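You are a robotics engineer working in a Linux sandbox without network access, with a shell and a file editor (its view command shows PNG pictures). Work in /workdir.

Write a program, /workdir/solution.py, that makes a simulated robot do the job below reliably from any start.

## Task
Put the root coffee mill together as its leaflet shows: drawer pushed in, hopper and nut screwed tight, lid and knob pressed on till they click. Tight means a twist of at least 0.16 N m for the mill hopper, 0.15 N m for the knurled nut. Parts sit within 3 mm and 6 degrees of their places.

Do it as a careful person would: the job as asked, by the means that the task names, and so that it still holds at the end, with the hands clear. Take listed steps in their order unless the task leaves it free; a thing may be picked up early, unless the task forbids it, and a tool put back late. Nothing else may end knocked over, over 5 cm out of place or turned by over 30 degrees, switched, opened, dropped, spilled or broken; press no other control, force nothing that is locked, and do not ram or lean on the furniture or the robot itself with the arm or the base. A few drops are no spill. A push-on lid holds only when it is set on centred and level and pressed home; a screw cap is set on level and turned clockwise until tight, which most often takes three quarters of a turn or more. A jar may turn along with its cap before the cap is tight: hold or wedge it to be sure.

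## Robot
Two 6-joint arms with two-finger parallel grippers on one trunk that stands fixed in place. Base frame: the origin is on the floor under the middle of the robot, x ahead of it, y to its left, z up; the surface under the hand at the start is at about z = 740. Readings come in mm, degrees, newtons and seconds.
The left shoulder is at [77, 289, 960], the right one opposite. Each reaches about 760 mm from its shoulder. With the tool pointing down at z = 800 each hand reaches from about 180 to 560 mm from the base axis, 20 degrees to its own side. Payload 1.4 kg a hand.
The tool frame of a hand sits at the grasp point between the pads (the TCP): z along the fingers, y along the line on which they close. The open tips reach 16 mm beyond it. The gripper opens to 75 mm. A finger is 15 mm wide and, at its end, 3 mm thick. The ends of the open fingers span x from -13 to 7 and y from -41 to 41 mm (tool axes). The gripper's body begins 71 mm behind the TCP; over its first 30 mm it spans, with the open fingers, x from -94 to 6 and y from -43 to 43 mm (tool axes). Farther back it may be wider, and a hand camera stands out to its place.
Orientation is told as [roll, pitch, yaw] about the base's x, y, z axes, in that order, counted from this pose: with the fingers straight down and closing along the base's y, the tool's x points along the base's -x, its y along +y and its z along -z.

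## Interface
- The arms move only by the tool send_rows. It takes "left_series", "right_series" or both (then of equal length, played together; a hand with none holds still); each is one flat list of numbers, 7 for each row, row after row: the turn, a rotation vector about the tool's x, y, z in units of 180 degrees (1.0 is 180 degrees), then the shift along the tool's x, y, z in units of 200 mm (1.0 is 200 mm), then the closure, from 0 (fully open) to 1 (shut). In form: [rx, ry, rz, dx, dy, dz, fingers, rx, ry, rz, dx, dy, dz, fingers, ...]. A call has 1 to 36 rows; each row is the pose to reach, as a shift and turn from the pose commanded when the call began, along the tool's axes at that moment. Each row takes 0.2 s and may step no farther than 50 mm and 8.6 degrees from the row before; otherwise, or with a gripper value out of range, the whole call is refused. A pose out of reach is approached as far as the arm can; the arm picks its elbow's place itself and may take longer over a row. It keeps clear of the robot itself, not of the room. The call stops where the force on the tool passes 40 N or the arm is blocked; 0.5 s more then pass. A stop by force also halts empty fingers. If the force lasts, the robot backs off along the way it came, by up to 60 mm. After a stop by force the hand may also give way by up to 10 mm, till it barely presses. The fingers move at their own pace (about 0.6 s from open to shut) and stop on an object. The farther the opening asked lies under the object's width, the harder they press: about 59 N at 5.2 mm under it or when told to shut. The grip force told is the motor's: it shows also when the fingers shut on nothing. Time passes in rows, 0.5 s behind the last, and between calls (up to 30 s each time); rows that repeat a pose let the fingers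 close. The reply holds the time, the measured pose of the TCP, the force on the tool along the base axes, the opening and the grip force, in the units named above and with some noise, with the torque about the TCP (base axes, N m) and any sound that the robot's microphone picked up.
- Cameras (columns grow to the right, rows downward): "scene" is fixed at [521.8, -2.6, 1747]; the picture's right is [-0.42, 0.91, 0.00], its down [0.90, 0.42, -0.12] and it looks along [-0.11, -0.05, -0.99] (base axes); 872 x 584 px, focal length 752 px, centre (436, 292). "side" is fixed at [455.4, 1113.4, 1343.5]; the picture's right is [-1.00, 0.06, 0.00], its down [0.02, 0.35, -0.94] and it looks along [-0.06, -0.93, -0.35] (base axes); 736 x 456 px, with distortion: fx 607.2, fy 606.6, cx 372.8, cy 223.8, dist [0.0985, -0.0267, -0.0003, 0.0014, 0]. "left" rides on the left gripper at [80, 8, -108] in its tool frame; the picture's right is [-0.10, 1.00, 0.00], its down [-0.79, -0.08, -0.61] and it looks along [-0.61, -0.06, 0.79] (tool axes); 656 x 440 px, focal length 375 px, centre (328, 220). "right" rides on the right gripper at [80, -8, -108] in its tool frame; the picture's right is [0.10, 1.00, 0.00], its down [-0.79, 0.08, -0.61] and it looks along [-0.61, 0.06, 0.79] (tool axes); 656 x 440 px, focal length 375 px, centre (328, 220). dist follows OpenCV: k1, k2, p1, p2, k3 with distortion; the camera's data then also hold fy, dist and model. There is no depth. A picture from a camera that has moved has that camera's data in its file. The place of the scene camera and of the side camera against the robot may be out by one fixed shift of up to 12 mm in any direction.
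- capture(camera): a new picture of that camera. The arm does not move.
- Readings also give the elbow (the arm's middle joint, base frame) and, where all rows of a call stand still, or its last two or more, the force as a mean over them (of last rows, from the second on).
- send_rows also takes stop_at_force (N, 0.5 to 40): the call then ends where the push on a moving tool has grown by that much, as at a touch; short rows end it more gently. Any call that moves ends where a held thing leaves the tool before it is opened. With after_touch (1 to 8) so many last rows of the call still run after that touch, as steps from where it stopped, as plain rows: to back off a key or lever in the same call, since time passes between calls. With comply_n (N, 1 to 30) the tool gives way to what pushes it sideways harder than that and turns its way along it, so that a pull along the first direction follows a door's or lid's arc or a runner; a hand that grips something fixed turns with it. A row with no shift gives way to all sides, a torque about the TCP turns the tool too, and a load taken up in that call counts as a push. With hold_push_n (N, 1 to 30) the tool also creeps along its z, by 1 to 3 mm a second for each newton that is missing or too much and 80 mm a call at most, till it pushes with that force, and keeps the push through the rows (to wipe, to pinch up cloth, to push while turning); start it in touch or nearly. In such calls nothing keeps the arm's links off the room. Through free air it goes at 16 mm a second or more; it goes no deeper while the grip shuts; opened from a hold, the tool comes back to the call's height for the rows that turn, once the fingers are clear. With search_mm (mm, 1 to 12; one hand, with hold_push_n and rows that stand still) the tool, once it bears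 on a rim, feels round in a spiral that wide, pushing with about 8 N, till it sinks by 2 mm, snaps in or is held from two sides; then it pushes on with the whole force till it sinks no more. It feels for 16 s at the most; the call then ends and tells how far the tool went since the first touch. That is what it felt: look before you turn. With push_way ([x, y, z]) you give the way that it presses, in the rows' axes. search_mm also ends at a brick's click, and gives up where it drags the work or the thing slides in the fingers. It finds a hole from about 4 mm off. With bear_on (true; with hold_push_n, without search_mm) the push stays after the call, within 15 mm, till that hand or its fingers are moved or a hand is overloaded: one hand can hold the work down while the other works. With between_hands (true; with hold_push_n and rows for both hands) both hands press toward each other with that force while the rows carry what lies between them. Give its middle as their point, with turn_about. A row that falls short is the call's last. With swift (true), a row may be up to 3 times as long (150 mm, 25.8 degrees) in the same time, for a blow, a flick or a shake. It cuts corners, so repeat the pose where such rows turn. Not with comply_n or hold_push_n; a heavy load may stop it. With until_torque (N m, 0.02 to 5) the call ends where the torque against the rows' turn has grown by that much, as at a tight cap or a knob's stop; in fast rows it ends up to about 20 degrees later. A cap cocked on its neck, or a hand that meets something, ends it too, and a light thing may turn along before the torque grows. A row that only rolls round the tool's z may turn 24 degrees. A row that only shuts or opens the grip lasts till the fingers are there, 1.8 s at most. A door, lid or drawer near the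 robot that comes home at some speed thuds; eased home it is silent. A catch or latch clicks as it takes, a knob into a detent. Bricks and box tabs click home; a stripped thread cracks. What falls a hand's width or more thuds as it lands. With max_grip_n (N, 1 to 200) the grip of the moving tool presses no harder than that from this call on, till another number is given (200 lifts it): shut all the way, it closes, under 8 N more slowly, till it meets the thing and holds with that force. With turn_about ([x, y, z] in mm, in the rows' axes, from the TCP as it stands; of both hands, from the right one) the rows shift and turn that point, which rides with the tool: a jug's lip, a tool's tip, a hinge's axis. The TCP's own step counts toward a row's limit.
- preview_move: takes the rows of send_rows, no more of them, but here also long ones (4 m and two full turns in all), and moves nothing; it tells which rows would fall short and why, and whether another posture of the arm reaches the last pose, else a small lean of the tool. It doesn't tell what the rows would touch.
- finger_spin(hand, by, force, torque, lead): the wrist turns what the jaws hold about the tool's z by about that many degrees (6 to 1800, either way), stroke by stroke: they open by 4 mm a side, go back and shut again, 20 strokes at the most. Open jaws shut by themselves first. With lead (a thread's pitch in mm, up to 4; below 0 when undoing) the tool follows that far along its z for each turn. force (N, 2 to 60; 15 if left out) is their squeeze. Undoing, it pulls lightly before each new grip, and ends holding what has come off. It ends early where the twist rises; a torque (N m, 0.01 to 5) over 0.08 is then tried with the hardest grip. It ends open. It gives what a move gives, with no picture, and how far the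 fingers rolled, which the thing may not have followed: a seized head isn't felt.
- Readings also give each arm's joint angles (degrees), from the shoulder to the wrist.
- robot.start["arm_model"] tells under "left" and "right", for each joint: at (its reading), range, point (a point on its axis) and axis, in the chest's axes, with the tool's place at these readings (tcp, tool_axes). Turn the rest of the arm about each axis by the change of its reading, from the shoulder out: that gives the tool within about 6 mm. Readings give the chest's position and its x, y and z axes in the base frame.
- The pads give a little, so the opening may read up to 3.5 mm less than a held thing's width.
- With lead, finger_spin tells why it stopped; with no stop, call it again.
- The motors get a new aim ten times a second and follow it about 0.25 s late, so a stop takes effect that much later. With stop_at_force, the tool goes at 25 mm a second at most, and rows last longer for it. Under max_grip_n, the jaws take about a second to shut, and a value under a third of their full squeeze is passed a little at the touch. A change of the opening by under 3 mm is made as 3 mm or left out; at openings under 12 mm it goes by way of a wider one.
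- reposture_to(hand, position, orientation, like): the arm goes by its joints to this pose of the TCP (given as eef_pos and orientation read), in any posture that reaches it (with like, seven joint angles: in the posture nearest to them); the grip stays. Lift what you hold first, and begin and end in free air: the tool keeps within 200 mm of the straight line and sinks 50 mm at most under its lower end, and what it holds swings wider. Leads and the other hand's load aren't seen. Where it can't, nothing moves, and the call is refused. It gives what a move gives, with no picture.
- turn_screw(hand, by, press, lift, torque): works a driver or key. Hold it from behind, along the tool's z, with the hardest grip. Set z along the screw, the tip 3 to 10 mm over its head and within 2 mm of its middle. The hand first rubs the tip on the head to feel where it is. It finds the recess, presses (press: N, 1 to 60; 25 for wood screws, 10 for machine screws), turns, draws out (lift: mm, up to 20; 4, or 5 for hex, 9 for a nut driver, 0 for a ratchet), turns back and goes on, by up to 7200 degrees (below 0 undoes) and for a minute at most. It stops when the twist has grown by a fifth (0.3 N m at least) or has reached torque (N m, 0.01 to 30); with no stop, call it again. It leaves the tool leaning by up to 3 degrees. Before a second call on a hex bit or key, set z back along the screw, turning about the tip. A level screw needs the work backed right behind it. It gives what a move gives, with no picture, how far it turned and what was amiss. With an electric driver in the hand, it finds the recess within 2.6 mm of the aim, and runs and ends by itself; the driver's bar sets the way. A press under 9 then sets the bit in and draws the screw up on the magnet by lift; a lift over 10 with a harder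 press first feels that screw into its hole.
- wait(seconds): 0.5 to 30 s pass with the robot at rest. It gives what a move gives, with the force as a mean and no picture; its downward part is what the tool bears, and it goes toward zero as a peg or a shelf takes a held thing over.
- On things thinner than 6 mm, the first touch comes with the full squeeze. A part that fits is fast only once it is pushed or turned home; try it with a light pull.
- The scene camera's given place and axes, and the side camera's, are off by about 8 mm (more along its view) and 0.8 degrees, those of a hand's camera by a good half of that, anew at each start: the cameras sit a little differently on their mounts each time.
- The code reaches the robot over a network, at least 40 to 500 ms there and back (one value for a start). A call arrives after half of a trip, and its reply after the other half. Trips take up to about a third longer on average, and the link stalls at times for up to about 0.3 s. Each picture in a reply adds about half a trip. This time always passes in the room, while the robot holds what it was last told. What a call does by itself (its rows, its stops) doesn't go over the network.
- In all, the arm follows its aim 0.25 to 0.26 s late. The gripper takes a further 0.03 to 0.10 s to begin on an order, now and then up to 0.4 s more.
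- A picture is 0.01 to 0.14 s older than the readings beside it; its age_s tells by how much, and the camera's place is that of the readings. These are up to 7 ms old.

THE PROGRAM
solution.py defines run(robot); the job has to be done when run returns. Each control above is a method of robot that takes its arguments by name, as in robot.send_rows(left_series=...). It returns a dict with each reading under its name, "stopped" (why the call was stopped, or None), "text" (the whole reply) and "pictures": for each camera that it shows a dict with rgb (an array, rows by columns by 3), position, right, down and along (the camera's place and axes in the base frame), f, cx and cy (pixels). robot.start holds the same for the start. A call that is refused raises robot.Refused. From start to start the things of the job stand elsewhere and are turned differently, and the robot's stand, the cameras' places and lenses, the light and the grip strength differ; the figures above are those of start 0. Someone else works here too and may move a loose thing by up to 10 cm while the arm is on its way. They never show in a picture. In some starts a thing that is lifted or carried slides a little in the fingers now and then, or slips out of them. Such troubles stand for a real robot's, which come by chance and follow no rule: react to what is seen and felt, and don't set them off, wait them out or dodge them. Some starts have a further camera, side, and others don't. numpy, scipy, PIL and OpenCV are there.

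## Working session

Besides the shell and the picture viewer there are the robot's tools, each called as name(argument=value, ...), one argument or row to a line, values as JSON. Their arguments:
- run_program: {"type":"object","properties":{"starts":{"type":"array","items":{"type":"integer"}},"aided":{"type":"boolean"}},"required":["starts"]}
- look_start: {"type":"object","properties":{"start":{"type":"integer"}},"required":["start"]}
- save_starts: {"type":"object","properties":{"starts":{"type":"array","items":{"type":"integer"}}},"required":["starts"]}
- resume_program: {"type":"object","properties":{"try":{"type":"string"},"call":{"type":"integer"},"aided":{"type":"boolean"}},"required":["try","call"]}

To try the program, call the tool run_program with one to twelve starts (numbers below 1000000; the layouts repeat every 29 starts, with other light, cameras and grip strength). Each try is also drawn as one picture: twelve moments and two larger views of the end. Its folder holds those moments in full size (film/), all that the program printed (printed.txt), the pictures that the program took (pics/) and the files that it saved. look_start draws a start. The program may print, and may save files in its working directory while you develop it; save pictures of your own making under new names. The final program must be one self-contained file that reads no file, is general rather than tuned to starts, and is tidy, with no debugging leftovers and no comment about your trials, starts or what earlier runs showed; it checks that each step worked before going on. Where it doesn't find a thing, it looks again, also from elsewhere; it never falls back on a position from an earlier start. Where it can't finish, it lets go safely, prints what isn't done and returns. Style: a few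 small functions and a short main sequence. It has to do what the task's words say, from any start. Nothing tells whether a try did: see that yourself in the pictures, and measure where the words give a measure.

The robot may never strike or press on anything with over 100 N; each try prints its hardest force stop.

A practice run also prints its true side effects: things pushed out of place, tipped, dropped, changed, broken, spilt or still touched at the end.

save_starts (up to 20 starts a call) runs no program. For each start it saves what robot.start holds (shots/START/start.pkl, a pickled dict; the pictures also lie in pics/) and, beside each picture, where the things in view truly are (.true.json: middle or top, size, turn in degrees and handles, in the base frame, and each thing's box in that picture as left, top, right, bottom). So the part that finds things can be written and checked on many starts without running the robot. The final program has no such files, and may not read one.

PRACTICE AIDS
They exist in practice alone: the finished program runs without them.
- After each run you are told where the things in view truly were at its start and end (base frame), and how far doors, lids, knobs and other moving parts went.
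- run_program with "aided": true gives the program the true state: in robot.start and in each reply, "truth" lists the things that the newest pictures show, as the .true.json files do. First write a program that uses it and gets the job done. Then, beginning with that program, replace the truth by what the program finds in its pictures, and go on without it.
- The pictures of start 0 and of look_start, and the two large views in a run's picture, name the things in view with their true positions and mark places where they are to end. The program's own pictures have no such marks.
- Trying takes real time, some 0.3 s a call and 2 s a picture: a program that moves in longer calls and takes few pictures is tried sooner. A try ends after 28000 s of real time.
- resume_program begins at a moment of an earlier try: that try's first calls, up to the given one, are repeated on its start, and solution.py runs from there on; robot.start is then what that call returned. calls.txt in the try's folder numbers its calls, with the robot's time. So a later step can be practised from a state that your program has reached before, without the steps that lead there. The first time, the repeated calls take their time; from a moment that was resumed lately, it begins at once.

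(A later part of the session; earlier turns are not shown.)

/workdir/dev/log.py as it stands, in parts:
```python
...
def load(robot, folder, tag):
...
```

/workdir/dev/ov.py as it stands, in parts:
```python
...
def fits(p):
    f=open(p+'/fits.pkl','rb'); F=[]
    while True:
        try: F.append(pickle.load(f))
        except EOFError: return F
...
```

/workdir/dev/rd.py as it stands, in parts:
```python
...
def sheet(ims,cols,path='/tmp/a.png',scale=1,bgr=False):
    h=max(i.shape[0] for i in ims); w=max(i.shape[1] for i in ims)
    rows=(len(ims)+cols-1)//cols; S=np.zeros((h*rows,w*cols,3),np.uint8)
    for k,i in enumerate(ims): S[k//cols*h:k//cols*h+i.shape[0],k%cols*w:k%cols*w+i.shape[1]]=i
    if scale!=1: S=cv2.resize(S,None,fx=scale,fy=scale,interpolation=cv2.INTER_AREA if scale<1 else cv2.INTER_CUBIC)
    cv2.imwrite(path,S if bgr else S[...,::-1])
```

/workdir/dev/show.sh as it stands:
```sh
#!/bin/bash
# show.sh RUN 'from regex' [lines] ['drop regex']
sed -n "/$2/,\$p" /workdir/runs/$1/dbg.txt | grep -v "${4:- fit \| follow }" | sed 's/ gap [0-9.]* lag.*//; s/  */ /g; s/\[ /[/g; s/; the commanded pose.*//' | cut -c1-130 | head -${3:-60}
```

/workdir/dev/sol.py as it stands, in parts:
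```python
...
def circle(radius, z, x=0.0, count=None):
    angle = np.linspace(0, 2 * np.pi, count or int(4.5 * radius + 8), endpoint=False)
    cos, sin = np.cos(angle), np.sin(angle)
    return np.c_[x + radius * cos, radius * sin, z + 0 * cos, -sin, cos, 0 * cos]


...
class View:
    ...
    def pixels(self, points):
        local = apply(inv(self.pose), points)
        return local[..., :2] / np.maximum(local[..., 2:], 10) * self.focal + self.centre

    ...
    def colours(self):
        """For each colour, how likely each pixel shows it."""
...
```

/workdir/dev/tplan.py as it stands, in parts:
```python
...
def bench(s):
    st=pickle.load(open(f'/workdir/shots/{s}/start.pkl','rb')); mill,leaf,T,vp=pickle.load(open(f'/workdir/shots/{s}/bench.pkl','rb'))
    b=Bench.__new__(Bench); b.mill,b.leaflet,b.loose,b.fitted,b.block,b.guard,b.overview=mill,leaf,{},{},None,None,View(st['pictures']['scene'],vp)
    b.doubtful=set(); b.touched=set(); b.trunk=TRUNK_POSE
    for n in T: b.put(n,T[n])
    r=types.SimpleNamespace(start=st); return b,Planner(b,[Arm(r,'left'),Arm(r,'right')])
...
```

View /tmp/a.png

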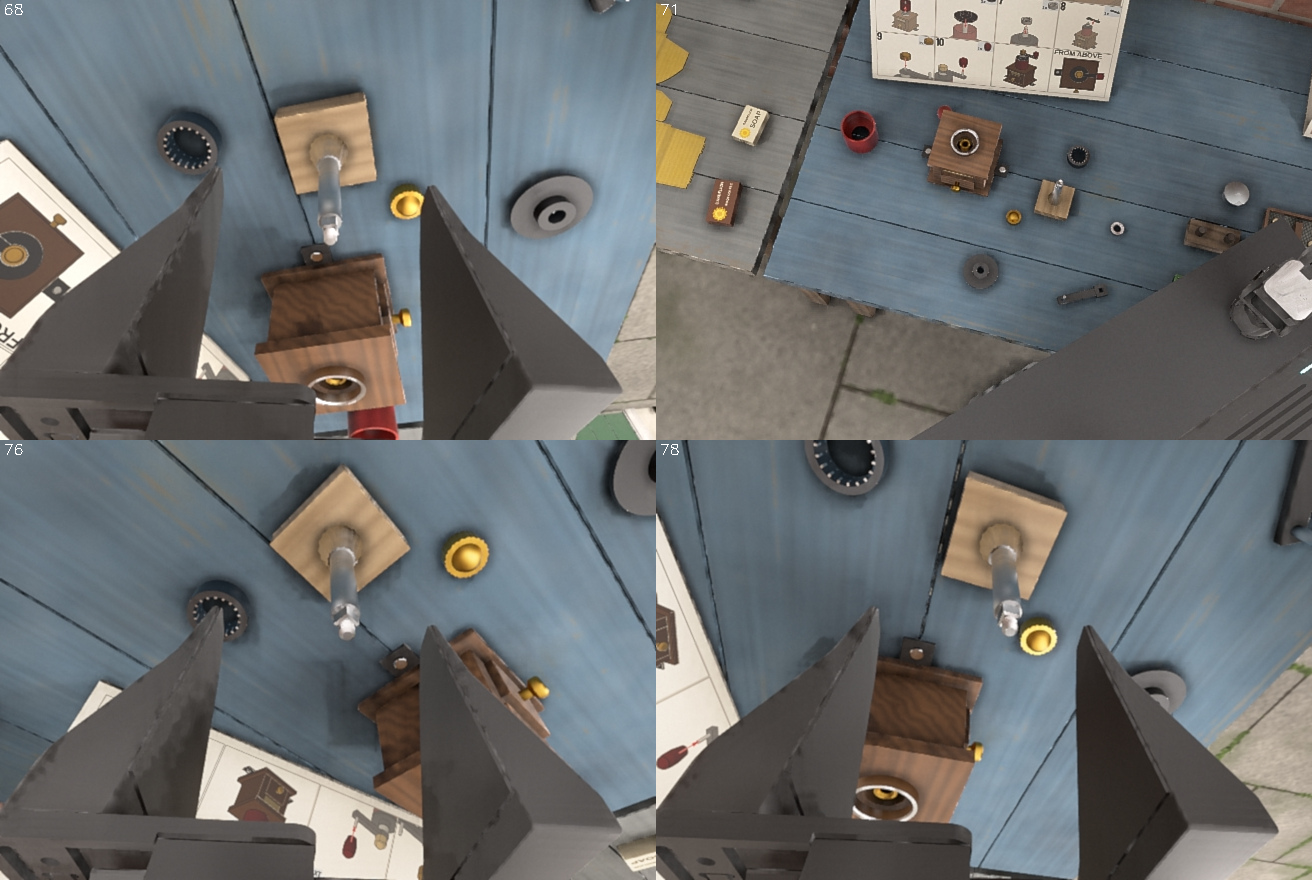

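```bash
cd /workdir; cat > /tmp/t.py <<'E'
import sys,glob,os; sys.path.insert(0,'/workdir/dev'); import ck, rd, ov, cv2, numpy as np
np.set_printoptions(precision=2, suppress=True, linewidth=170)
for run in sorted(glob.glob('/workdir/runs/03[78]_*')):
    f=os.path.basename(run)
    try: G,h=ck.get(f,'1')
    except Exception as e: print(f,e); continue
    b=h.bench; L=rd.load(run,False); F=ov.fits(run); n0=__import__('pickle').load(open(run+'/ck_1.pkl','rb'))['n']
    for x in F:
        if x['n']>n0 and x['name']=='mill':
            p=list(L[x['n']][2]['pictures'].values())[0]; p=dict(p,rgb=cv2.imdecode(np.frombuffer(p['rgb'],np.uint8),1)[...,::-1])
            v=G['HandView'](p,h.arms[0].mount,75); v.pose=x['view']; v.blind[:]=0
            S=G['SPINDLE_IN_BLOCK']; r=G['search'](v,S,b.block[:3,3],40,G['yaws'](90)@b.block)
            if r:
                img=np.zeros_like(v.blind); G['paint'](v,S,r[0][1],img); C=v.colours(); names=list(G['COLOURS'])
                print(f,round(r[0][0],2),{k:{c:round(float(C[c][img==1+names.index(k)].mean()),2) for c in C if C[c][img==1+names.index(k)].mean()>0.12} for k in('wood','steel')})
            else: print(f,'none')
            break
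E
OMP_NUM_THREADS=1 python3 /tmp/t.py
```

```text
037_start10 0.46 {'wood': {'table': 0.13, 'wood': 0.68}, 'steel': {'iron': 0.24, 'steel': 0.48, 'wood': 0.14}}
037_start11 [Errno 2] No such file or directory: '/workdir/runs/037_start11/ck_1.pkl'
037_start13 0.29 {'wood': {'table': 0.31, 'wood': 0.52}, 'steel': {'iron': 0.22, 'steel': 0.19, 'wood': 0.37}}
037_start14 0.5 {'wood': {'wood': 0.79}, 'steel': {'iron': 0.36, 'steel': 0.44}}
037_start17 0.58 {'wood': {'wood': 0.76, 'gold': 0.13}, 'steel': {'iron': 0.31, 'steel': 0.53}}
037_start18 0.45 {'wood': {'wood': 0.7}, 'steel': {'table': 0.17, 'iron': 0.3, 'steel': 0.31, 'wood': 0.12}}
037_start19 0.51 {'wood': {'wood': 0.8}, 'steel': {'iron': 0.39, 'steel': 0.46}}
037_start21 0.44 {'wood': {'wood': 0.72}, 'steel': {'iron': 0.38, 'steel': 0.45}}
037_start26 0.52 {'wood': {'wood': 0.79}, 'steel': {'table': 0.14, 'iron': 0.28, 'steel': 0.4}}
037_start5 none
037_start7 0.53 {'wood': {'wood': 0.8}, 'steel': {'table': 0.12, 'iron': 0.34, 'steel': 0.31}}
037_start8 0.46 {'wood': {'wood': 0.77}, 'steel': {'table': 0.19, 'iron': 0.27, 'steel': 0.3, 'wood': 0.13}}
038_start10 0.45 {'wood': {'table': 0.15, 'wood': 0.66}, 'steel': {'iron': 0.25, 'steel': 0.49, 'wood': 0.14}}
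038_start11 0.51 {'wood': {'wood': 0.74}, 'steel': {'iron': 0.32, 'steel': 0.42, 'wood': 0.12}}
038_start13 0.3 {'wood': {'table': 0.3, 'wood': 0.52}, 'steel': {'table': 0.14, 'iron': 0.19, 'steel': 0.21, 'wood': 0.35}}
038_start16 0.58 {'wood': {'wood': 0.84}, 'steel': {'iron': 0.29, 'steel': 0.56}}
038_start17 0.57 {'wood': {'wood': 0.75}, 'steel': {'iron': 0.28, 'steel': 0.54}}
038_start18 none
038_start20 0.59 {'wood': {'wood': 0.8}, 'steel': {'iron': 0.38, 'steel': 0.48}}
038_start21 0.53 {'wood': {'wood': 0.78}, 'steel': {'iron': 0.33, 'steel': 0.51}}
038_start22 0.49 {'wood': {'wood': 0.71}, 'steel': {'iron': 0.41, 'steel': 0.47}}
038_start23 0.44 {'wood': {'wood': 0.72}, 'steel': {'iron': 0.35, 'steel': 0.35}}
038_start28 [Errno 2] No such file or directory: '/workdir/runs/038_start28/ck_1.pkl'
038_start7 0.52 {'wood': {'wood': 0.79}, 'steel': {'table': 0.12, 'iron': 0.34, 'steel': 0.3}}
```

```bash
cd /workdir; cat > /tmp/t.py <<'E'
import sys,glob,os; sys.path.insert(0,'/workdir/dev'); import ck, rd, ov, cv2, numpy as np
np.set_printoptions(precision=2, suppress=True, linewidth=170)
f='038_start13'; run='/workdir/runs/'+f
G,h=ck.get(f,'1'); b=h.bench; L=rd.load(run,False); F=ov.fits(run); ims=[]
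print(b.block[:3,3],G['yaw_of'](b.block), b.mill[:3,3],G['yaw_of'](b.mill))
for n in 68,76,78:
    x=[x for x in F if x['n']==n][-1]
    p=list(L[n][2]['pictures'].values())[0]; p=dict(p,rgb=cv2.imdecode(np.frombuffer(p['rgb'],np.uint8),1)[...,::-1])
    v=G['HandView'](p,h.arms[1].mount,75); v.pose=x['view']
    S=G['SPINDLE_IN_BLOCK']; r=G['search'](v,S,b.block[:3,3],40,G['yaws'](90)@b.block)
    print([(round(s,2),q[:3,3],round(G['yaw_of'](q))) for s,q in r])
    im=np.ascontiguousarray(p['rgb'][...,::-1])
    for pose,col in (b.block,(255,0,0)),(r[0][1],(0,255,0)):
        e=G['edges_in_view'](v,S,pose,[])
        for u in v.pixels(G['apply'](pose,e[:,:3])): cv2.circle(im,(int(u[0]),int(u[1])),0,col)
    ims.append(im)
    if n==68: ims.append((np.dstack([v.colours()[c] for c in('table','steel','wood')])*255).astype(np.uint8))
rd.sheet(ims,2,bgr=True)
E
OMP_NUM_THREADS=1 python3 /tmp/t.py; python3 -c "
import json,glob
for f in glob.glob('/workdir/shots/13/pics/*scene*.true.json'):
  for t in json.load(open(f))['things']: print(t['name'],t.get('centre'),t.get('yaw'))"; dev/show.sh 038_start13 'fit fingers' 30 XXX
```

```text
[ 384.2  -136.45  740.  ] 41.99999999999999 [526.44 -42.91 740.  ] 135.0
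[(0.3, array([ 368.13, -147.75,  740.  ]), 120)]
[(0.38, array([ 375.18, -137.37,  740.  ]), 82)]
[(0.47, array([ 384.  , -142.49,  740.  ]), 47)]
mill drawer [556.0, 115.0, 758.0] -55.0
burr spindle [388.0, -169.0, 794.0] -137.0
ring burr [435.0, -247.0, 748.0] 114.0
spacer ring [293.0, -234.0, 744.0] -64.0
mill crank [228.0, -123.0, 753.0] 74.0
mill hopper [656.0, 58.0, 765.0] 172.0
hopper lid [345.0, 1.0, 749.0] 14.0
knurled nut [398.0, -94.0, 748.0] -137.0
crank knob [618.0, -87.0, 754.0] 18.0
spindle block [388.0, -169.0, 748.0] -137.0
roof peg [216.0, -345.0, 760.0] -135.0
peg block [199.0, -362.0, 751.0] -135.0
roof peg [182.0, -379.0, 760.0] -135.0
vent cowl [242.0, -440.0, 755.0] -135.0
leaf drying tray [100.0, -270.0, 751.0] -135.0
coffee mill leaflet [700.0, -238.0, 873.0] -126.0
[1] fit fingers s=0.72 n=186 d=[0.9 0.4 -8.9 0.1 -0.1 0. ]
[2] follow l 120 miss [1.3 -0.7 0.2] 
[3] fit fingers s=0.67 n=186 d=[3.7 -1.5 -6.3 0.2 -0.2 0.1]
[4] follow r 89 miss [-1.1 0.3 0.6] 
[7] follow l 110 miss [0.9 0. -1. ] 
[8] fit mill s=0.34 n=1205 d=[4. -40. 9.5 -0.8 -1.1 -0.7]
[8] fit mill s=0.61 n=1206 d=[13.8 -10.8 -10.4 -1.4 -1.4 6. ]
[8] fit mill s=0.61 n=1207 d=[13.2 -11.3 -10.4 -1.3 -1.5 0. ]
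[8] fit mill s=0.61 n=1208 d=[11.5 -13.1 -10.3 -1.2 -1.6 -6. ]
[8] fit mill s=0.61 n=1207 d=[0. -0. -0. -0. -0. -0.]
[9] follow l 18 miss [1.9 0.8 4.1] 
[10] fit mill s=0.58 n=948 d=[1.5 0.2 1.7 0. -0.1 -0.2]
[10] fit mill s=0.21 n=942 d=[-1.4 0.7 0.2 0.2 -0. 0.2]
[10] fit mill s=0.58 n=948 d=[-0.2 0.3 0.1 -0. -0.1 -0.2]
[10] fit mill s=0.20 n=948 d=[1.2 1.7 -0.8 0. 0. -0.2]
[10] fit mill s=0.58 n=949 d=[-0. -0. 0. 0. -0. -0.1]
[12] follow l 114 miss [-0.1 0.1 1.9] 
[14] follow r 102 miss [-0.1 -1.2 1.8] 
[15] fit mill s=0.53 n=1087 d=[-2.1 -37.3 -1.6 -0.6 1.1 -0.2]
[15] fit mill s=0.53 n=1086 d=[-6.9 -4.5 6.1 -0.4 1.2 6. ]
[15] fit mill s=0.53 n=1086 d=[-6. -5.9 6.2 -0.5 1.2 -0. ]
[15] fit mill s=0.41 n=1130 d=[-11.7 0.6 5.6 1.2 2.8 -5.5]
[15] fit mill s=0.53 n=1086 d=[-0. 0. 0. 0. 0. 0.]
[16] follow r 18 miss [-1.8 0.7 -2.3] 
[17] fit mill s=0.53 n=777 d=[1.1 2.7 -0.2 0.1 0.1 0. ]
[17] fit mill s=0.16 n=796 d=[0.2 0.1 -0.4 -0.1 -0.2 0. ]
[17] fit mill s=0.53 n=777 d=[1. 0.6 -1.2 0.1 0. 0. ]
[17] fit mill s=0.20 n=766 d=[0.8 -1.4 -0. 0.2 0.1 0.1]
[17] fit mill s=0.53 n=778 d=[0.1 0.1 -0.1 0. -0. -0. ]
[17] t=69 STEP slide_in drawer
```

View /tmp/a.png

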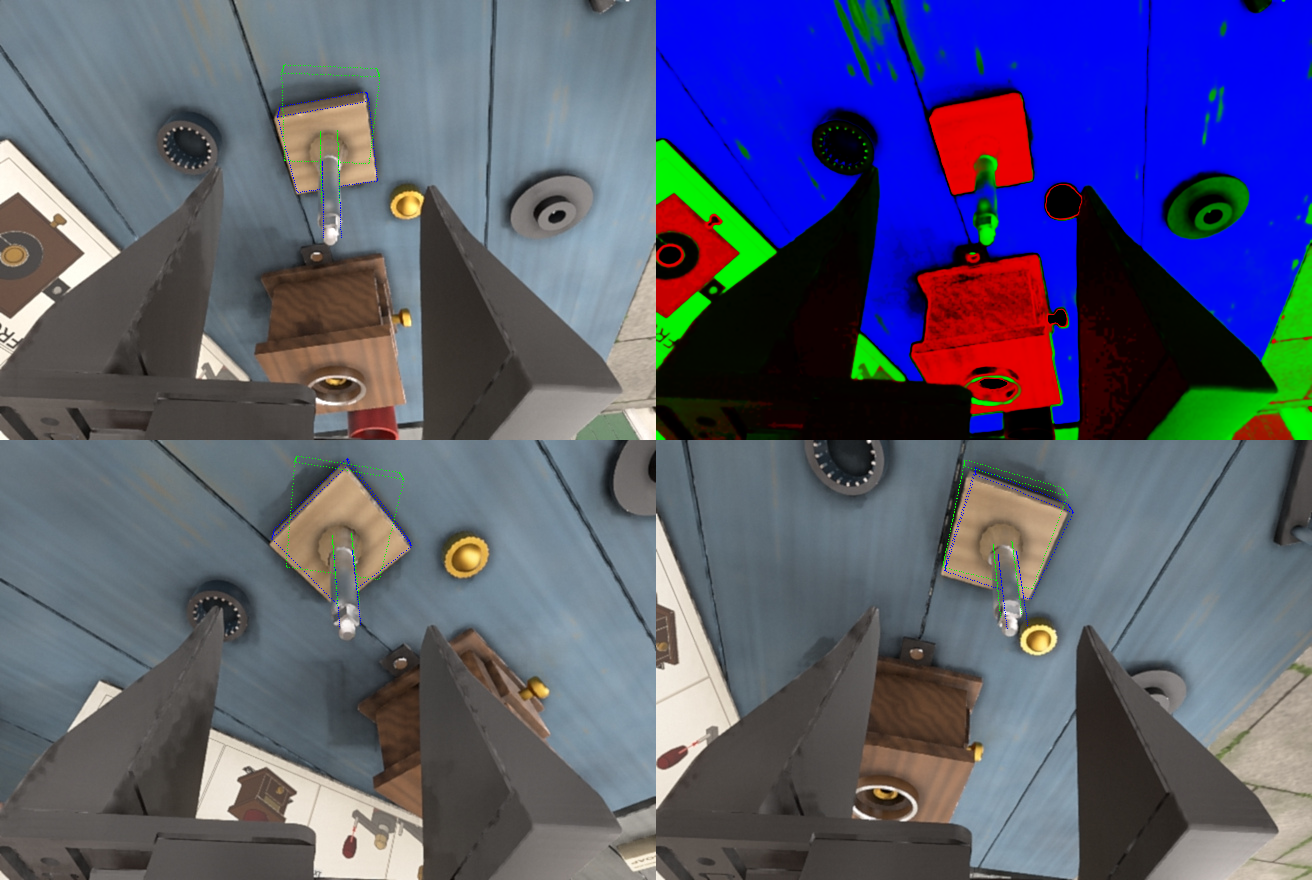

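```bash
cd /workdir; grep "STEP\|CARRY\|TROUBLE\|EXAM\|INSPECT" runs/038_start28/dbg.txt | cut -c1-150 | head -14; dev/show.sh 038_start28 'STEP slide_in' 24 'XXXX'; python3 dev/ov.py 038_start28 17:26 -k3 -g -s0.8
```

```text
[16] t=71 STEP slide_in drawer
[16] CARRY drawer right pitch 53 53 cost 15.8 tip 16 ('aside', array([ 444.1, -482.8]), 0)
[21]    INSPECT drawer False
[28]    EXAM drawer True [651.5   2.7 757.8] -> [647.3   0.7 757.8] tilt 0
[28] CARRY drawer right pitch 53 53 cost 14.4 tip 16 ('aside', array([ 444.1, -482.8]), 0)
[36]    INSPECT drawer False
[43]    EXAM drawer True [651.1   1.  757.8] -> [647.7   1.8 757.8] tilt 0
[43] CARRY drawer right pitch 53 53 cost 14.7 tip 16 ('aside', array([ 444.1, -482.8]), 0)
[51]    INSPECT drawer False
[58]    EXAM drawer True [652.3   1.6 757.8] -> [647.7   0.6 757.8] tilt 0
[58] CARRY drawer right pitch 53 53 cost 14.5 tip 16 ('aside', array([ 444.1, -482.8]), 0)
[66]    INSPECT drawer False
[73]    EXAM drawer True [651.4   0.9 757.8] -> [647.4   1.9 757.8] tilt 0
[73] CARRY drawer right pitch 53 53 cost 14.5 tip 16 ('aside', array([ 444.1, -482.8]), 0)
[16] t=71 STEP slide_in drawer
[16] CARRY drawer right pitch 53 53 cost 15.8 tip 16 ('aside', array([444.1, -482.8]), 0)
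[17] follow r 22 miss [0.2 0.1 -0.8] 
[18] fit mill s=0.64 n=68 d=[2.9 -0.3 2.2 -0. -0.4 0.1]
[18] t=83 survey
[20] follow r 102 miss [0.9 0.7 1.5] 
[21] DOUBTFUL set()
[21] INSPECT drawer False
[21] t=95 survey
[22] DOUBTFUL {'drawer'}
[25] follow l 93 miss [2.5 1.3 5.8] 
[26] fit mill s=0.56 n=1278 d=[-0.9 -0.3 -3.6 0. -0.2 -0.3]
[26] fit drawer s=0.34 n=381 d=[1.5 -1.1 -1.7 0.3 0.1 5.1]
[26] fit drawer s=0.67 n=596 d=[0.7 2.3 0.5 0.1 -0.1 8.1]
[26] fit drawer s=0.67 n=596 d=[-0.6 -1. 0.5 0.1 -0.1 -11.9]
[26] fit drawer s=0.44 n=380 d=[-3.8 -6.2 -2.3 5.2 -2. -12.2]
[26] fit drawer s=0.17 n=382 d=[-4.2 4.8 -2.9 -4.1 6.7 -18.6]
[26] fit drawer s=0.16 n=546 d=[-12.1 7.5 3.2 -9.4 8.1 -17.1]
[26] fit drawer s=0.32 n=361 d=[-3.9 -2.7 -2. 4.5 -3.4 -10. ]
[26] fit drawer s=0.31 n=358 d=[-0.2 1.7 -2.1 -1.8 1.9 3.9]
[26] fit drawer s=0.15 n=381 d=[-4.7 -2.9 3.8 12.9 13.2 -4.2]
[26] fit drawer s=0.27 n=357 d=[3.2 -0.1 -4.3 -16.1 -6.1 -6.4]
[26] fit drawer s=0.32 n=558 d=[-2.3 0.5 -2.5 -2. -7.3 -7.1]
[26] fit drawer s=0.17 n=547 d=[1.7 -0.1 4.4 -14.1 2.5 8.6]
```

View /tmp/a.png

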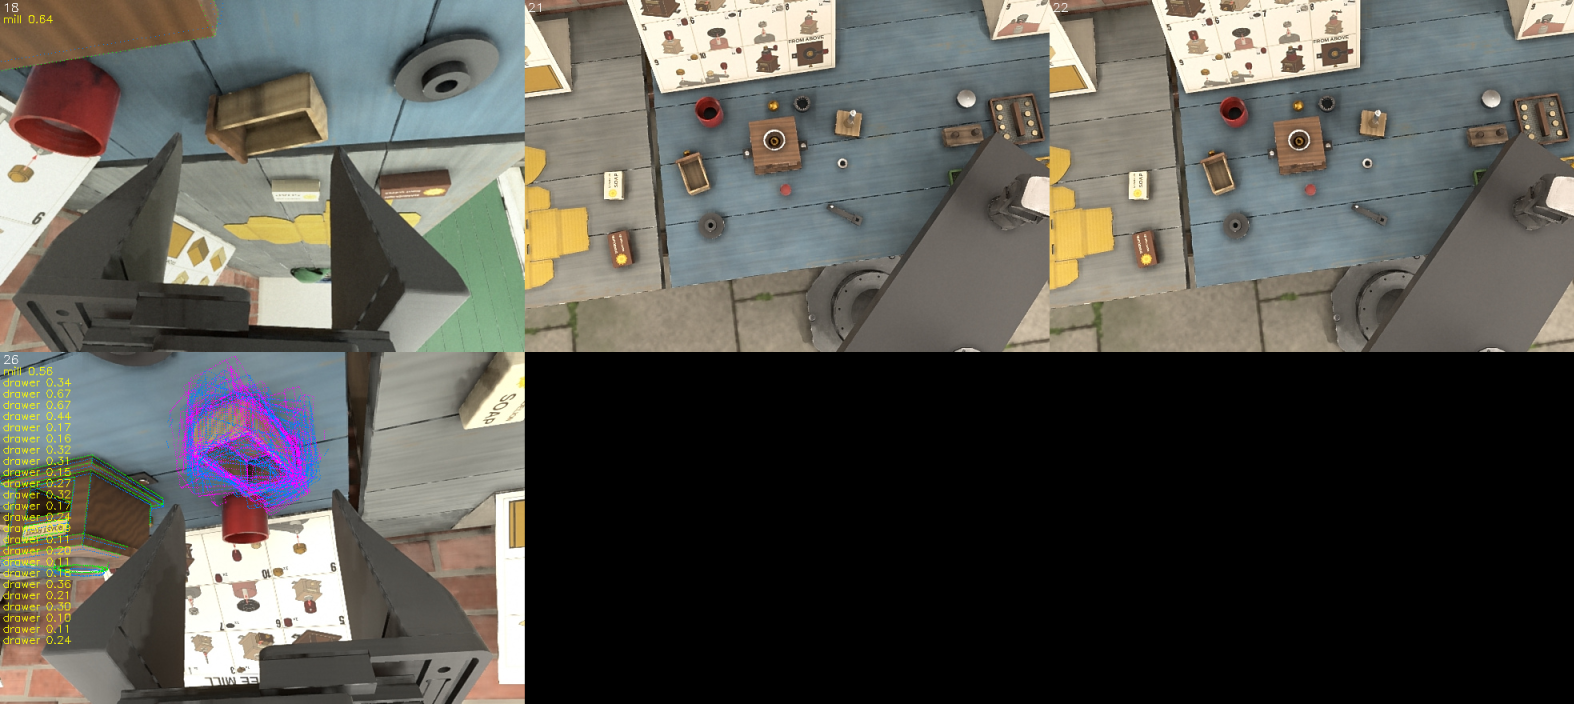

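```bash
cd /workdir; dev/show.sh 038_start20 'STEP set_on spacer' 36 ' fit mill'; cat > /tmp/t.py <<'E'
import sys; sys.path.insert(0,'/workdir/dev'); import rd,re,pickle
run='/workdir/runs/038_start20'; L=rd.load(run,False); n0=pickle.load(open(run+'/ck_5.pkl','rb'))['n']; k=0
for n in range(n0,len(L)):
    r=L[n][2]
    if 'out of reach' in r['text'] and L[n][0]!='capture':
        print(n,r['text'][:900]); print(r['right_eef_pos'],r['right_orientation'],r['right_joint angles'],r['right_elbow']); k+=1
        if k>1: break
E
python3 /tmp/t.py
```

```text
[329] t=1028 STEP set_on spacer
[329] CARRY spacer right pitch -35 -35 cost 14.6 tip 2 ('aside', array([311.1, -221.3]), 0)
[330] follow r 35 miss [-0.2 -0.1 -1.1] 
[331] fit spacer s=0.39 n=159 d=[0. -0.6 0. 0. -0. -0. ]
[331] fit spacer s=0.44 n=158 d=[-0.2 0.1 2.6 0.3 -0.1 -0. ]
[331] t=1043 take
[333] EVENT {'reach': "rm can: row 4 (row 4: the arm would meet the robot's body; short by 17.0 mm and 5.0 degrees)\nright joints 
[333] TROUBLE the right arm did not arrive: out of reach
[333] t=1047 recover
[336] EVENT {'reach': "rm can: row 1 (row 1: the arm would meet the robot's body; short by 5.0 mm and 1.0 degrees)\nright joints a
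[336] TROUBLE the right arm did not arrive: out of reach
[337] EVENT {'reach': "rm can: row 2 (row 2: the arm would meet the robot's body; short by 6.0 mm and 2.0 degrees)\nright joints a
[338] EVENT {'reach': "rm can: row 1 (row 1: the arm would meet the robot's body; short by 6.0 mm and 2.0 degrees)\nright joints a
[338] TROUBLE the right arm did not arrive: out of reach
[338] t=1054 recover
[340] EVENT {'reach': "rm can: row 2 (row 2: the arm would meet the robot's body; short by 6.0 mm and 2.0 degrees)\nright joints a
[341] EVENT {'reach': "rm can: row 1 (row 1: the arm would meet the robot's body; short by 7.0 mm and 2.0 degrees)\nright joints a
[341] TROUBLE the right arm did not arrive: out of reach
[342] EVENT {'reach': "rm can: row 2 (row 2: the arm would meet the robot's body; short by 7.0 mm and 2.0 degrees)\nright joints a
[343] EVENT {'reach': "rm can: row 1 (row 1: the arm would meet the robot's body; short by 8.0 mm and 2.0 degrees)\nright joints a
[343] TROUBLE the right arm did not arrive: out of reach
[343] t=1059 recover
[345] EVENT {'stopped': "stopped in row 2 (right hand): the arm was blocked (arm near the robot's body)
[346] follow r 6 miss [-1.8 -0.7 -1. ] 
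[346] t=1065 survey
[349] follow r 119 miss [0.5 -0.7 -4.8] 
[350] DOUBTFUL set()
[350] CARRY spacer right pitch -35 -35 cost 26.4 tip 2 ('aside', array([311.1, -413.3]), 0)
[352] follow r 98 miss [-0.7 -0.3 -2.6] 
[353] fit spacer s=0.54 n=148 d=[-0.8 0.3 -0. 0. 0. -0. ]
[353] fit spacer s=0.56 n=148 d=[-0.4 0.6 -0.6 0.1 0.2 -0.1]
[353] t=1110 take
[355] EVENT {'reach': "rm can: row 25 (row 25: the arm would meet the robot's body; short by 28.0 mm and 0.0 degrees)\nright joint
[355] TROUBLE the right arm did not arrive: out of reach
[355] t=1118 recover
[357] EVENT {'reach': "rm can: row 10 (row 10: the arm would meet the robot's body; short by 4.0 mm and 1.0 degrees)\nright joints
333 t: 1046.7
left_eef_pos: [120.8, 525.5, 1056.4]
left_orientation: [-0.1, -14.8, 74.8]
left_contact_force: [0.2, 0.0, 0.1]
left_ft_torque: [0.0, 0.03, 0.0]
left_finger_gap: 72.0
left_grip_force: 0.1
left_joint angles: [-75.0, -9.7, 0.0, 95.0, 79.8, 89.8, -0.2]
left_elbow: [53.9, 275.9, 1220.2]
right_eef_pos: [184.1, -92.7, 857.1]
right_orientation: [6.0, 26.0, 23.1]
right_contact_force: [-4.4, -3.3, 0.6]
right_ft_torque: [0.05, -0.08, 0.08]
right_finger_gap: 35.6
right_grip_force: 0.0
right_joint angles: [45.2, 28.9, 0.0, 107.6, 65.7, 74.9, 20.4]
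right_elbow: [164.0, -195.2, 1191.0]
right hand out of reach, approached as far as the arm can: row 4 (row 4: the arm would meet the robot's body; short by 17.0 mm and 5.0 degrees)
right joints allow a turn about the tool's z of: [40.0, 0.0]
chest position: [-0.0, 0.0, 959.9]
chest axes: [[1.0, 0.0, 0.0], [0.0, 1.0, 0.0], [0.0, 0.0, 1.0]]
[184.1, -92.7, 857.1] [6.0, 26.0, 23.1] [45.2, 28.9, 0.0, 107.6, 65.7, 74.9, 20.4] [164.0, -195.2, 1191.0]
336 t: 1051.6
left_eef_pos: [120.8, 525.5, 1056.4]
left_orientation: [-0.1, -14.8, 74.8]
left_contact_force: [0.6, 0.5, 0.2]
left_ft_torque: [0.01, -0.04, 0.01]
left_finger_gap: 72.0
left_grip_force: 0.1
left_joint angles: [-75.0, -9.7, 0.0, 95.0, 79.8, 89.8, -0.2]
left_elbow: [53.9, 275.9, 1220.2]
right_eef_pos: [183.4, -93.3, 857.8]
right_orientation: [5.8, 27.5, 22.4]
right_contact_force: [-1.9, -2.9, -0.4]
right_ft_torque: [0.01, -0.07, 0.08]
right_finger_gap: 49.6
right_grip_force: 0.0
right_joint angles: [44.8, 29.9, 0.0, 106.8, 67.0, 74.4, 20.5]
right_elbow: [167.0, -193.2, 1189.0]
right hand out of reach, approached as far as the arm can: row 1 (row 1: the arm would meet the robot's body; short by 5.0 mm and 1.0 degrees)
right joints allow a turn about the tool's z of: [40.0, 0.0]
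chest position: [-0.0, 0.0, 959.9]
chest axes: [[1.0, 0.0, 0.0], [0.0, 1.0, 0.0], [0.0, 0.0, 1.0]]
[183.4, -93.3, 857.8] [5.8, 27.5, 22.4] [44.8, 29.9, 0.0, 106.8, 67.0, 74.4, 20.5] [167.0, -193.2, 1189.0]
```

```bash
cd /workdir; grep "CARRY\|TROUBLE\|take\|END" runs/038_start20/dbg.txt | sed -n '/spacer/,$p' | cut -c1-120 | head -40; cat > /tmp/t.py <<'E'
import sys; sys.path.insert(0,'/workdir/dev'); import rd,re,pickle
run='/workdir/runs/038_start20'; L=rd.load(run,False); n0=pickle.load(open(run+'/ck_5.pkl','rb'))['n']; k=0; last=None
for n in range(n0,len(L)):
    r=L[n][2]
    if "body" in r['text'] and L[n][0]!='capture':
        if last is None or max(abs(a-b) for a,b in zip(last,r['right_eef_pos']))>5:
            print(n,r['right_eef_pos'],r['right_orientation'],r['right_joint angles'],r['right_contact_force'], re.findall(r'\(row[^)]*\)',r['text'])[:1], r['stopped'] and r['stopped'][:90])
        last=r['right_eef_pos']
E
python3 /tmp/t.py; python3 - <<'E'
import json,glob
for f in glob.glob('/workdir/shots/20/pics/*scene*.true.json'):
  print([(t['name'],t.get('centre')) for t in json.load(open(f))['things']][:9])
E
ls runs/038_start20/film
```

```text
[329] CARRY spacer right pitch -35 -35 cost 14.6 tip 2 ('aside', array([ 311.1, -221.3]), 0)
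[331] t=1043 take
[333] TROUBLE the right arm did not arrive: out of reach
[336] TROUBLE the right arm did not arrive: out of reach
[338] TROUBLE the right arm did not arrive: out of reach
[341] TROUBLE the right arm did not arrive: out of reach
[343] TROUBLE the right arm did not arrive: out of reach
[350] CARRY spacer right pitch -35 -35 cost 26.4 tip 2 ('aside', array([ 311.1, -413.3]), 0)
[353] t=1110 take
[355] TROUBLE the right arm did not arrive: out of reach
[362] CARRY spacer right pitch -35 -35 cost 31.1 tip 2 ('aside', array([ 335.1, -173.3]), 0)
[365] t=1170 take
[377] TROUBLE the right arm did not arrive: out of reach
[379] TROUBLE the right arm did not arrive: out of reach
[381] TROUBLE the right arm did not arrive: out of reach
[383] TROUBLE the right arm did not arrive: out of reach
[385] TROUBLE the right arm did not arrive: out of reach
[387] TROUBLE the right arm did not arrive: out of reach
[389] TROUBLE the right arm did not arrive: out of reach
[391] TROUBLE the right arm did not arrive: out of reach
[393] TROUBLE the right arm did not arrive: out of reach
[395] TROUBLE the right arm did not arrive: out of reach
[397] TROUBLE the right arm did not arrive: out of reach
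[397] t=1227 END cpu 254 wall 1545
333 [184.1, -92.7, 857.1] [6.0, 26.0, 23.1] [45.2, 28.9, 0.0, 107.6, 65.7, 74.9, 20.4] [-4.4, -3.3, 0.6] ["(row 4: the arm would meet the robot's body; short by 17.0 mm and 5.0 degrees)"] None
355 [180.7, -89.6, 873.3] [-6.2, 33.9, -11.9] [38.8, 28.5, 0.0, 109.0, 70.2, 68.9, 43.6] [0.2, 0.4, 1.5] ["(row 25: the arm would meet the robot's body; short by 28.0 mm and 0.0 degrees)"] None
357 [179.3, -91.3, 866.0] [-7.5, 33.7, -12.7] [38.9, 29.4, 0.0, 109.7, 69.1, 69.5, 44.2] [4.0, 2.3, -0.8] ["(row 10: the arm would meet the robot's body; short by 4.0 mm and 1.0 degrees)"] None
377 [175.3, -92.6, 789.1] [-8.3, 34.5, -13.4] [39.1, 41.2, 0.0, 113.0, 55.1, 69.1, 44.4] [1.1, 1.2, -3.0] ["(row 2: the arm would meet the robot's body; short by 18.0 mm and 0.0 degrees)"] None
[('mill drawer', [507.0, 41.0, 758.0]), ('burr spindle', [413.0, -245.0, 794.0]), ('ring burr', [334.0, -356.0, 748.0]), ('spacer ring', [184.0, -105.0, 744.0]), ('mill crank', [388.0, 83.0, 753.0]), ('mill hopper', [624.0, -2.0, 765.0]), ('hopper lid', [240.0, -166.0, 749.0]), ('knurled nut', [703.0, -45.0, 748.0]), ('crank knob', [381.0, -65.0, 754.0])]
00_0s.png
01_48s.png
02_111s.png
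03_137s.png
04_205s.png
05_295s.png
06_437s.png
07_609s.png
08_842s.png
09_994s.png
10_1136s.png
11_1227s.png
```

View /workdir/runs/038_start20/film.png

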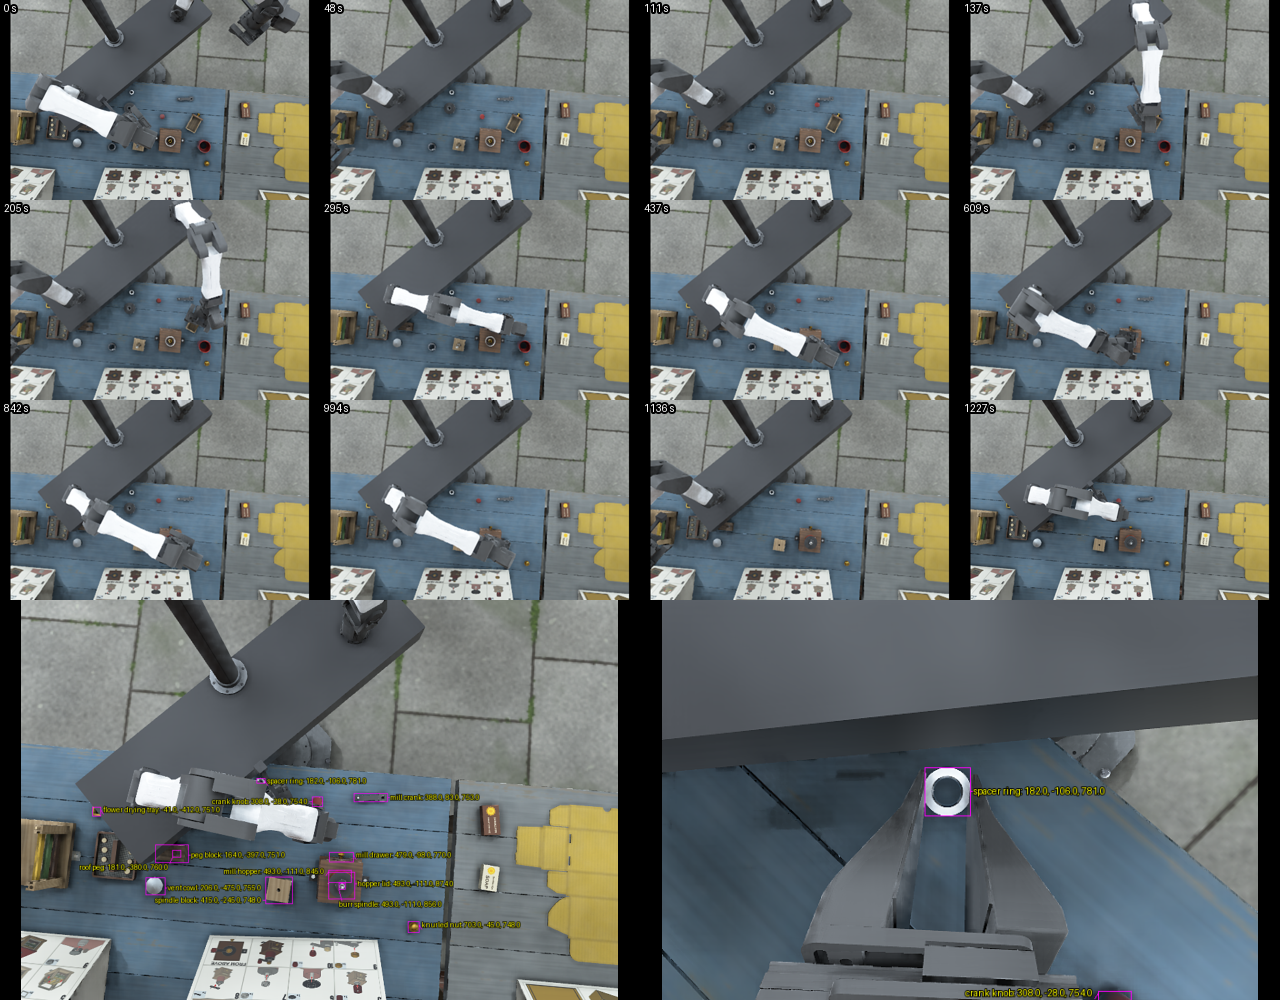

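```bash
cd /workdir; grep "STEP\|CARRY\|TROUBLE\|EXAM\|INSPECT\|EVENT" runs/038_start22/dbg.txt | sed -n '/STEP press_on/,$p' | cut -c1-170 | head -40; dev/show.sh 038_start22 'STEP screw_nut' 50 ' fit nut s=0.[012]'
```

```text
[332] t=1031 STEP press_on lid
[332] CARRY lid right pitch 45 45 cost 3.5 tip 10 SEAT
[338] EVENT {'stopped': 'stopped in row 6 (right hand): the force on the tool passed its limit at 40 N (the readings are from after the'}
[338] TROUBLE the right arm did not arrive: stopped in row 6 (right hand): the force on the tool passed its limit at 40 N (the readings are from after the stop); the comm
[344] CARRY lid right pitch 45 45 cost 3.7 tip 10 SEAT
[378] EVENT {'heard': 'snap'}
[383] t=1195 STEP set_on spacer
[383] CARRY spacer right pitch 38 38 cost 3.3 tip 2 SEAT
[410] t=1268 STEP set_crank crank
[416] CARRY crank right pitch 45 45 cost 3.8 tip 1 SEAT
[424] EVENT {'stopped': 'stopped in row 8 (right hand): the force on the tool passed its limit at 40 N (the readings are from after the'}
[424] TROUBLE the right arm did not arrive: stopped in row 8 (right hand): the force on the tool passed its limit at 40 N (the readings are from after the stop); the comm
[437] CARRY crank right pitch 0 0 cost 6.4 tip 1 ('aside', array([ 420.2, -144.6]), 0)
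[451] CARRY crank right pitch 45 45 cost 3.9 tip 1 SEAT
[485] t=1510 STEP screw_nut nut
[485] CARRY nut left pitch 45 45 cost 5.0 tip 4 SEAT
[503] EVENT {'stopped': 'stopped in row 8 (left hand): the held thing left the tool; the commanded pose is now the measured one', 'heard': 'thud'}
[503] TROUBLE the left arm did not arrive: stopped in row 8 (left hand): the held thing left the tool; the commanded pose is now the measured one
[516]    EXAM nut True [706.8 170.  753.6] -> [707.2 173.7 748.9] tilt 147
[516] TROUBLE there is no way to take the nut
[521] TROUBLE there is no way to take the nut
[525] TROUBLE there is no way to take the nut
[529] TROUBLE there is no way to take the nut
[533] TROUBLE there is no way to take the nut
[533] t=1664 STEP let_go hands
[485] t=1510 STEP screw_nut nut
[485] CARRY nut left pitch 45 45 cost 5.0 tip 4 SEAT
[487] follow r 105 miss [-2. -1.1 -1.1] 
[489] follow l 87 miss [0.4 -0.8 -3.1] 
[490] fit mill s=0.52 n=58 d=[-2.6 -1.7 -1.5 -0. 0.3 -0.2]
[490] fit nut s=0.61 n=148 d=[-0.6 0.2 -0.1 -0. 0. 0. ]
[490] fit nut s=0.64 n=148 d=[1.4 -0.4 -1.1 -0.1 0. 0. ]
[490] t=1532 take
[492] follow l 20 miss [0.2 -0.2 3.9] 
[493] fit mill s=0.00 n=0 d=[0. 0. 0. 0. 0. 0.]
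[493] fit nut s=0.59 n=140 d=[0.1 1.4 1.2 0. -0.1 0. ]
[494] follow l 3 miss [-0.2 1.7 1.6] 
[495] fit mill s=0.00 n=0 d=[0. 0. 0. 0. 0. 0.]
[495] fit nut s=0.61 n=135 d=[0.3 -0.1 0.4 0. -0.1 -0. ]
[496] follow l 0 miss [4. -0.7 6.9] 
[497] follow l 0 miss [-1.2 -1.9 -2.8] 
[498] follow l 0 miss [1.3 -0.3 5.5] 
[499] follow l 0 miss [-2. -0.1 -3. ] 
[501] follow l 3 miss [-1.9 -0.2 -1.5] 
[502] fit nut s=0.59 n=97 d=[0. -0.1 0.3 -0. -0.4 -0. ]
[503] EVENT {'stopped': 'stopped in row 8 (left hand): the held thing left the tool
[503] TROUBLE the left arm did not arrive: stopped in row 8 (left hand): the held thing left the tool
[503] t=1571 recover
[506] follow l 9 miss [3.5 0.5 7.5] 
[506] t=1580 survey
[508] follow l 88 miss [-0.3 1.9 5.8] 
[509] DOUBTFUL {'nut'}
[509] t=1590 survey
[510] DOUBTFUL {'nut'}
[513] follow l 77 miss [0.2 -3.5 6.8] 
[514] fit mill s=0.54 n=759 d=[-2.2 -1.2 -1.9 -0.3 -0.2 -0.7]
[514] fit nut s=0.37 n=140 d=[1.6 -0.3 -1.7 6.8 4. 7. ]
[514] fit nut s=0.71 n=133 d=[0.5 -0.9 -0.5 -0. -4.7 -2.1]
[514] fit nut s=0.52 n=141 d=[2.1 -2.4 0.3 -4.6 -14.4 -8.7]
[514] fit nut s=0.38 n=133 d=[-0.3 -0.9 0.7 7.4 4.6 7.9]
[514] fit nut s=0.36 n=142 d=[-0.5 -0.8 -1.6 9.2 -4.3 -14.5]
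[514] fit nut s=0.38 n=133 d=[2.2 0.2 0.4 9.8 -4.5 -15.2]
[514] fit nut s=0.48 n=140 d=[0.3 -3. -3.3 -10. 25.5 7.1]
[514] fit nut s=0.65 n=133 d=[3.6 -0.9 1.1 -9.9 25.4 7.1]
[514] fit nut s=0.53 n=142 d=[0.2 -0.2 -0.1 8.2 1.9 4.8]
[514] fit nut s=0.44 n=145 d=[1.9 2.1 1.9 16.1 -25.4 -0. ]
[514] fit nut s=0.72 n=133 d=[-1. -3.5 -2. 22.4 -23.8 0. ]
[514] fit nut s=0.31 n=133 d=[-1.2 -1.4 -2.4 -17.8 4.1 18. ]
[514] fit nut s=0.31 n=171 d=[1.7 -6.4 -0.5 11. -3.7 -3.5]
[514] fit nut s=0.31 n=152 d=[0.8 0.6 -0.1 -13.9 -5.8 7.6]
[514] fit nut s=0.35 n=157 d=[1.8 -0.4 -2.2 -0. 17.1 -24.5]
[514] fit nut s=0.30 n=155 d=[-1.7 -0.6 0.8 -11.1 -2.2 -14.8]
[515] follow l 66 miss [-2.7 0. -6.3] 
[516] fit mill s=0.00 n=0 d=[0. 0. 0. 0. 0. 0.]
[516] fit nut s=0.70 n=133 d=[-1.6 -0.1 0.3 0.3 0.1 0.2]
```

```bash
cd /workdir; dev/show.sh 038_start22 'STEP press_on lid' 14 XXX; dev/show.sh 038_start22 'CARRY crank' 16 XXX; cat > /tmp/t.py <<'E'
import sys; sys.path.insert(0,'/workdir/dev'); import rd,re,pickle,ck,numpy as np
np.set_printoptions(precision=1, suppress=True, linewidth=170)
run='/workdir/runs/038_start22'; L=rd.load(run,False)
for n in 337,338,423,424:
    r=L[n][2]; print(n,L[n][0],len(L[n][1].get('right_series',[]))//7,r['right_eef_pos'],r['right_orientation'],r['right_joint angles'],r['right_contact_force'],r['right_ft_torque']); 
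print(L[338][2]['text'][-600:])
G,h=ck.get('038_start22','4'); print({k:v[:3,3] for k,v in h.bench.loose.items()},h.bench.mill[:3,3],h.arms[1].errors)
E
python3 /tmp/t.py; cat runs/038_start22/printed.txt | cut -c1-200
```

```text
[332] t=1031 STEP press_on lid
[332] CARRY lid right pitch 45 45 cost 3.5 tip 10 SEAT
[333] follow r 32 miss [-1. -1.8 0.2] 
[334] fit mill s=0.37 n=278 d=[0.5 1.3 -1.5 -0.3 -0.2 0.1]
[334] fit lid s=0.66 n=363 d=[0.8 -0.1 0. -0. 0. -0. ]
[334] fit lid s=0.67 n=363 d=[-0.1 -0.1 0.2 -0.1 0.1 0. ]
[334] t=1039 take
[336] follow r 77 miss [0.8 -0.5 2.2] 
[337] fit mill s=0.54 n=1097 d=[1.2 2.3 -3. -0.1 0.2 0.2]
[337] fit lid s=0.66 n=378 d=[-0.2 -1.3 0.5 0. 0. -0. ]
[338] EVENT {'stopped': 'stopped in row 6 (right hand): the force on the tool passed its limit at 40 N (the readings are from afte
[338] TROUBLE the right arm did not arrive: stopped in row 6 (right hand): the force on the tool passed its limit at 40 N (the rea
[338] t=1051 recover
[341] follow r 6 miss [-1.1 -0.3 -1.9] 
[17] CARRY crank right pitch 0 0 cost 6.4 tip 1 ('aside', array([434.8, -266. ]), 0)
[18] follow r 32 miss [-0.5 -1.7 1. ] 
[19] fit mill s=0.55 n=106 d=[-0.3 -1.3 -2.1 -0.2 0.2 -0.1]
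[19] fit crank s=0.48 n=317 d=[4.3 0.9 0. 0. 0. 2.6]
[19] fit crank s=0.23 n=336 d=[3.8 1.4 -0. 0. 0. 0.1]
[19] fit crank s=0.47 n=317 d=[3.5 2.3 0. 0. 0. -0.4]
[19] fit crank s=0.48 n=317 d=[-0.1 -0.1 0.3 0.1 0.1 0. ]
[19] t=82 take
[21] follow r 11 miss [2.4 0.6 1.7] 
[22] fit mill s=0.00 n=0 d=[0. 0. 0. 0. 0. 0.]
[22] fit crank s=0.47 n=315 d=[1. -1. -0.1 -0.2 -0.1 -0.7]
[23] follow r 5 miss [0.3 1. -0.5] 
[24] fit mill s=0.00 n=0 d=[0. 0. 0. 0. 0. 0.]
[24] fit crank s=0.51 n=291 d=[-0. 0.4 -0.1 0.1 0.1 0.4]
[26] follow r 4 miss [-1. -0.1 -1.8] 
[26] t=102 put_down
Trouble with the lid: the right arm did not arrive: stopped in row 6 (right hand): the force on the tool passed its limit at 40 N (the readings are from after the stop); the commanded pose is now the 
Trouble with the crank: the right arm did not arrive: stopped in row 8 (right hand): the force on the tool passed its limit at 40 N (the readings are from after the stop); the commanded pose is now th
Trouble with the nut: the left arm did not arrive: stopped in row 8 (left hand): the held thing left the tool; the commanded pose is now the measured one
Trouble with the nut: there is no way to take the nut
Trouble with the nut: there is no way to take the nut
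Trouble with the nut: there is no way to take the nut
Trouble with the nut: there is no way to take the nut
Trouble with the nut: there is no way to take the nut
Not done: nut, knob, crankTraceback (most recent call last):
  File "/tmp/t.py", line 5, in <module>
    r=L[n][2]; print(n,L[n][0],len(L[n][1].get('right_series',[]))//7,r['right_eef_pos'],r['right_orientation'],r['right_joint angles'],r['right_contact_force'],r['right_ft_torque']);
                                                                      ~^^^^^^^^^^^^^^^^^
KeyError: 'right_eef_pos'
```

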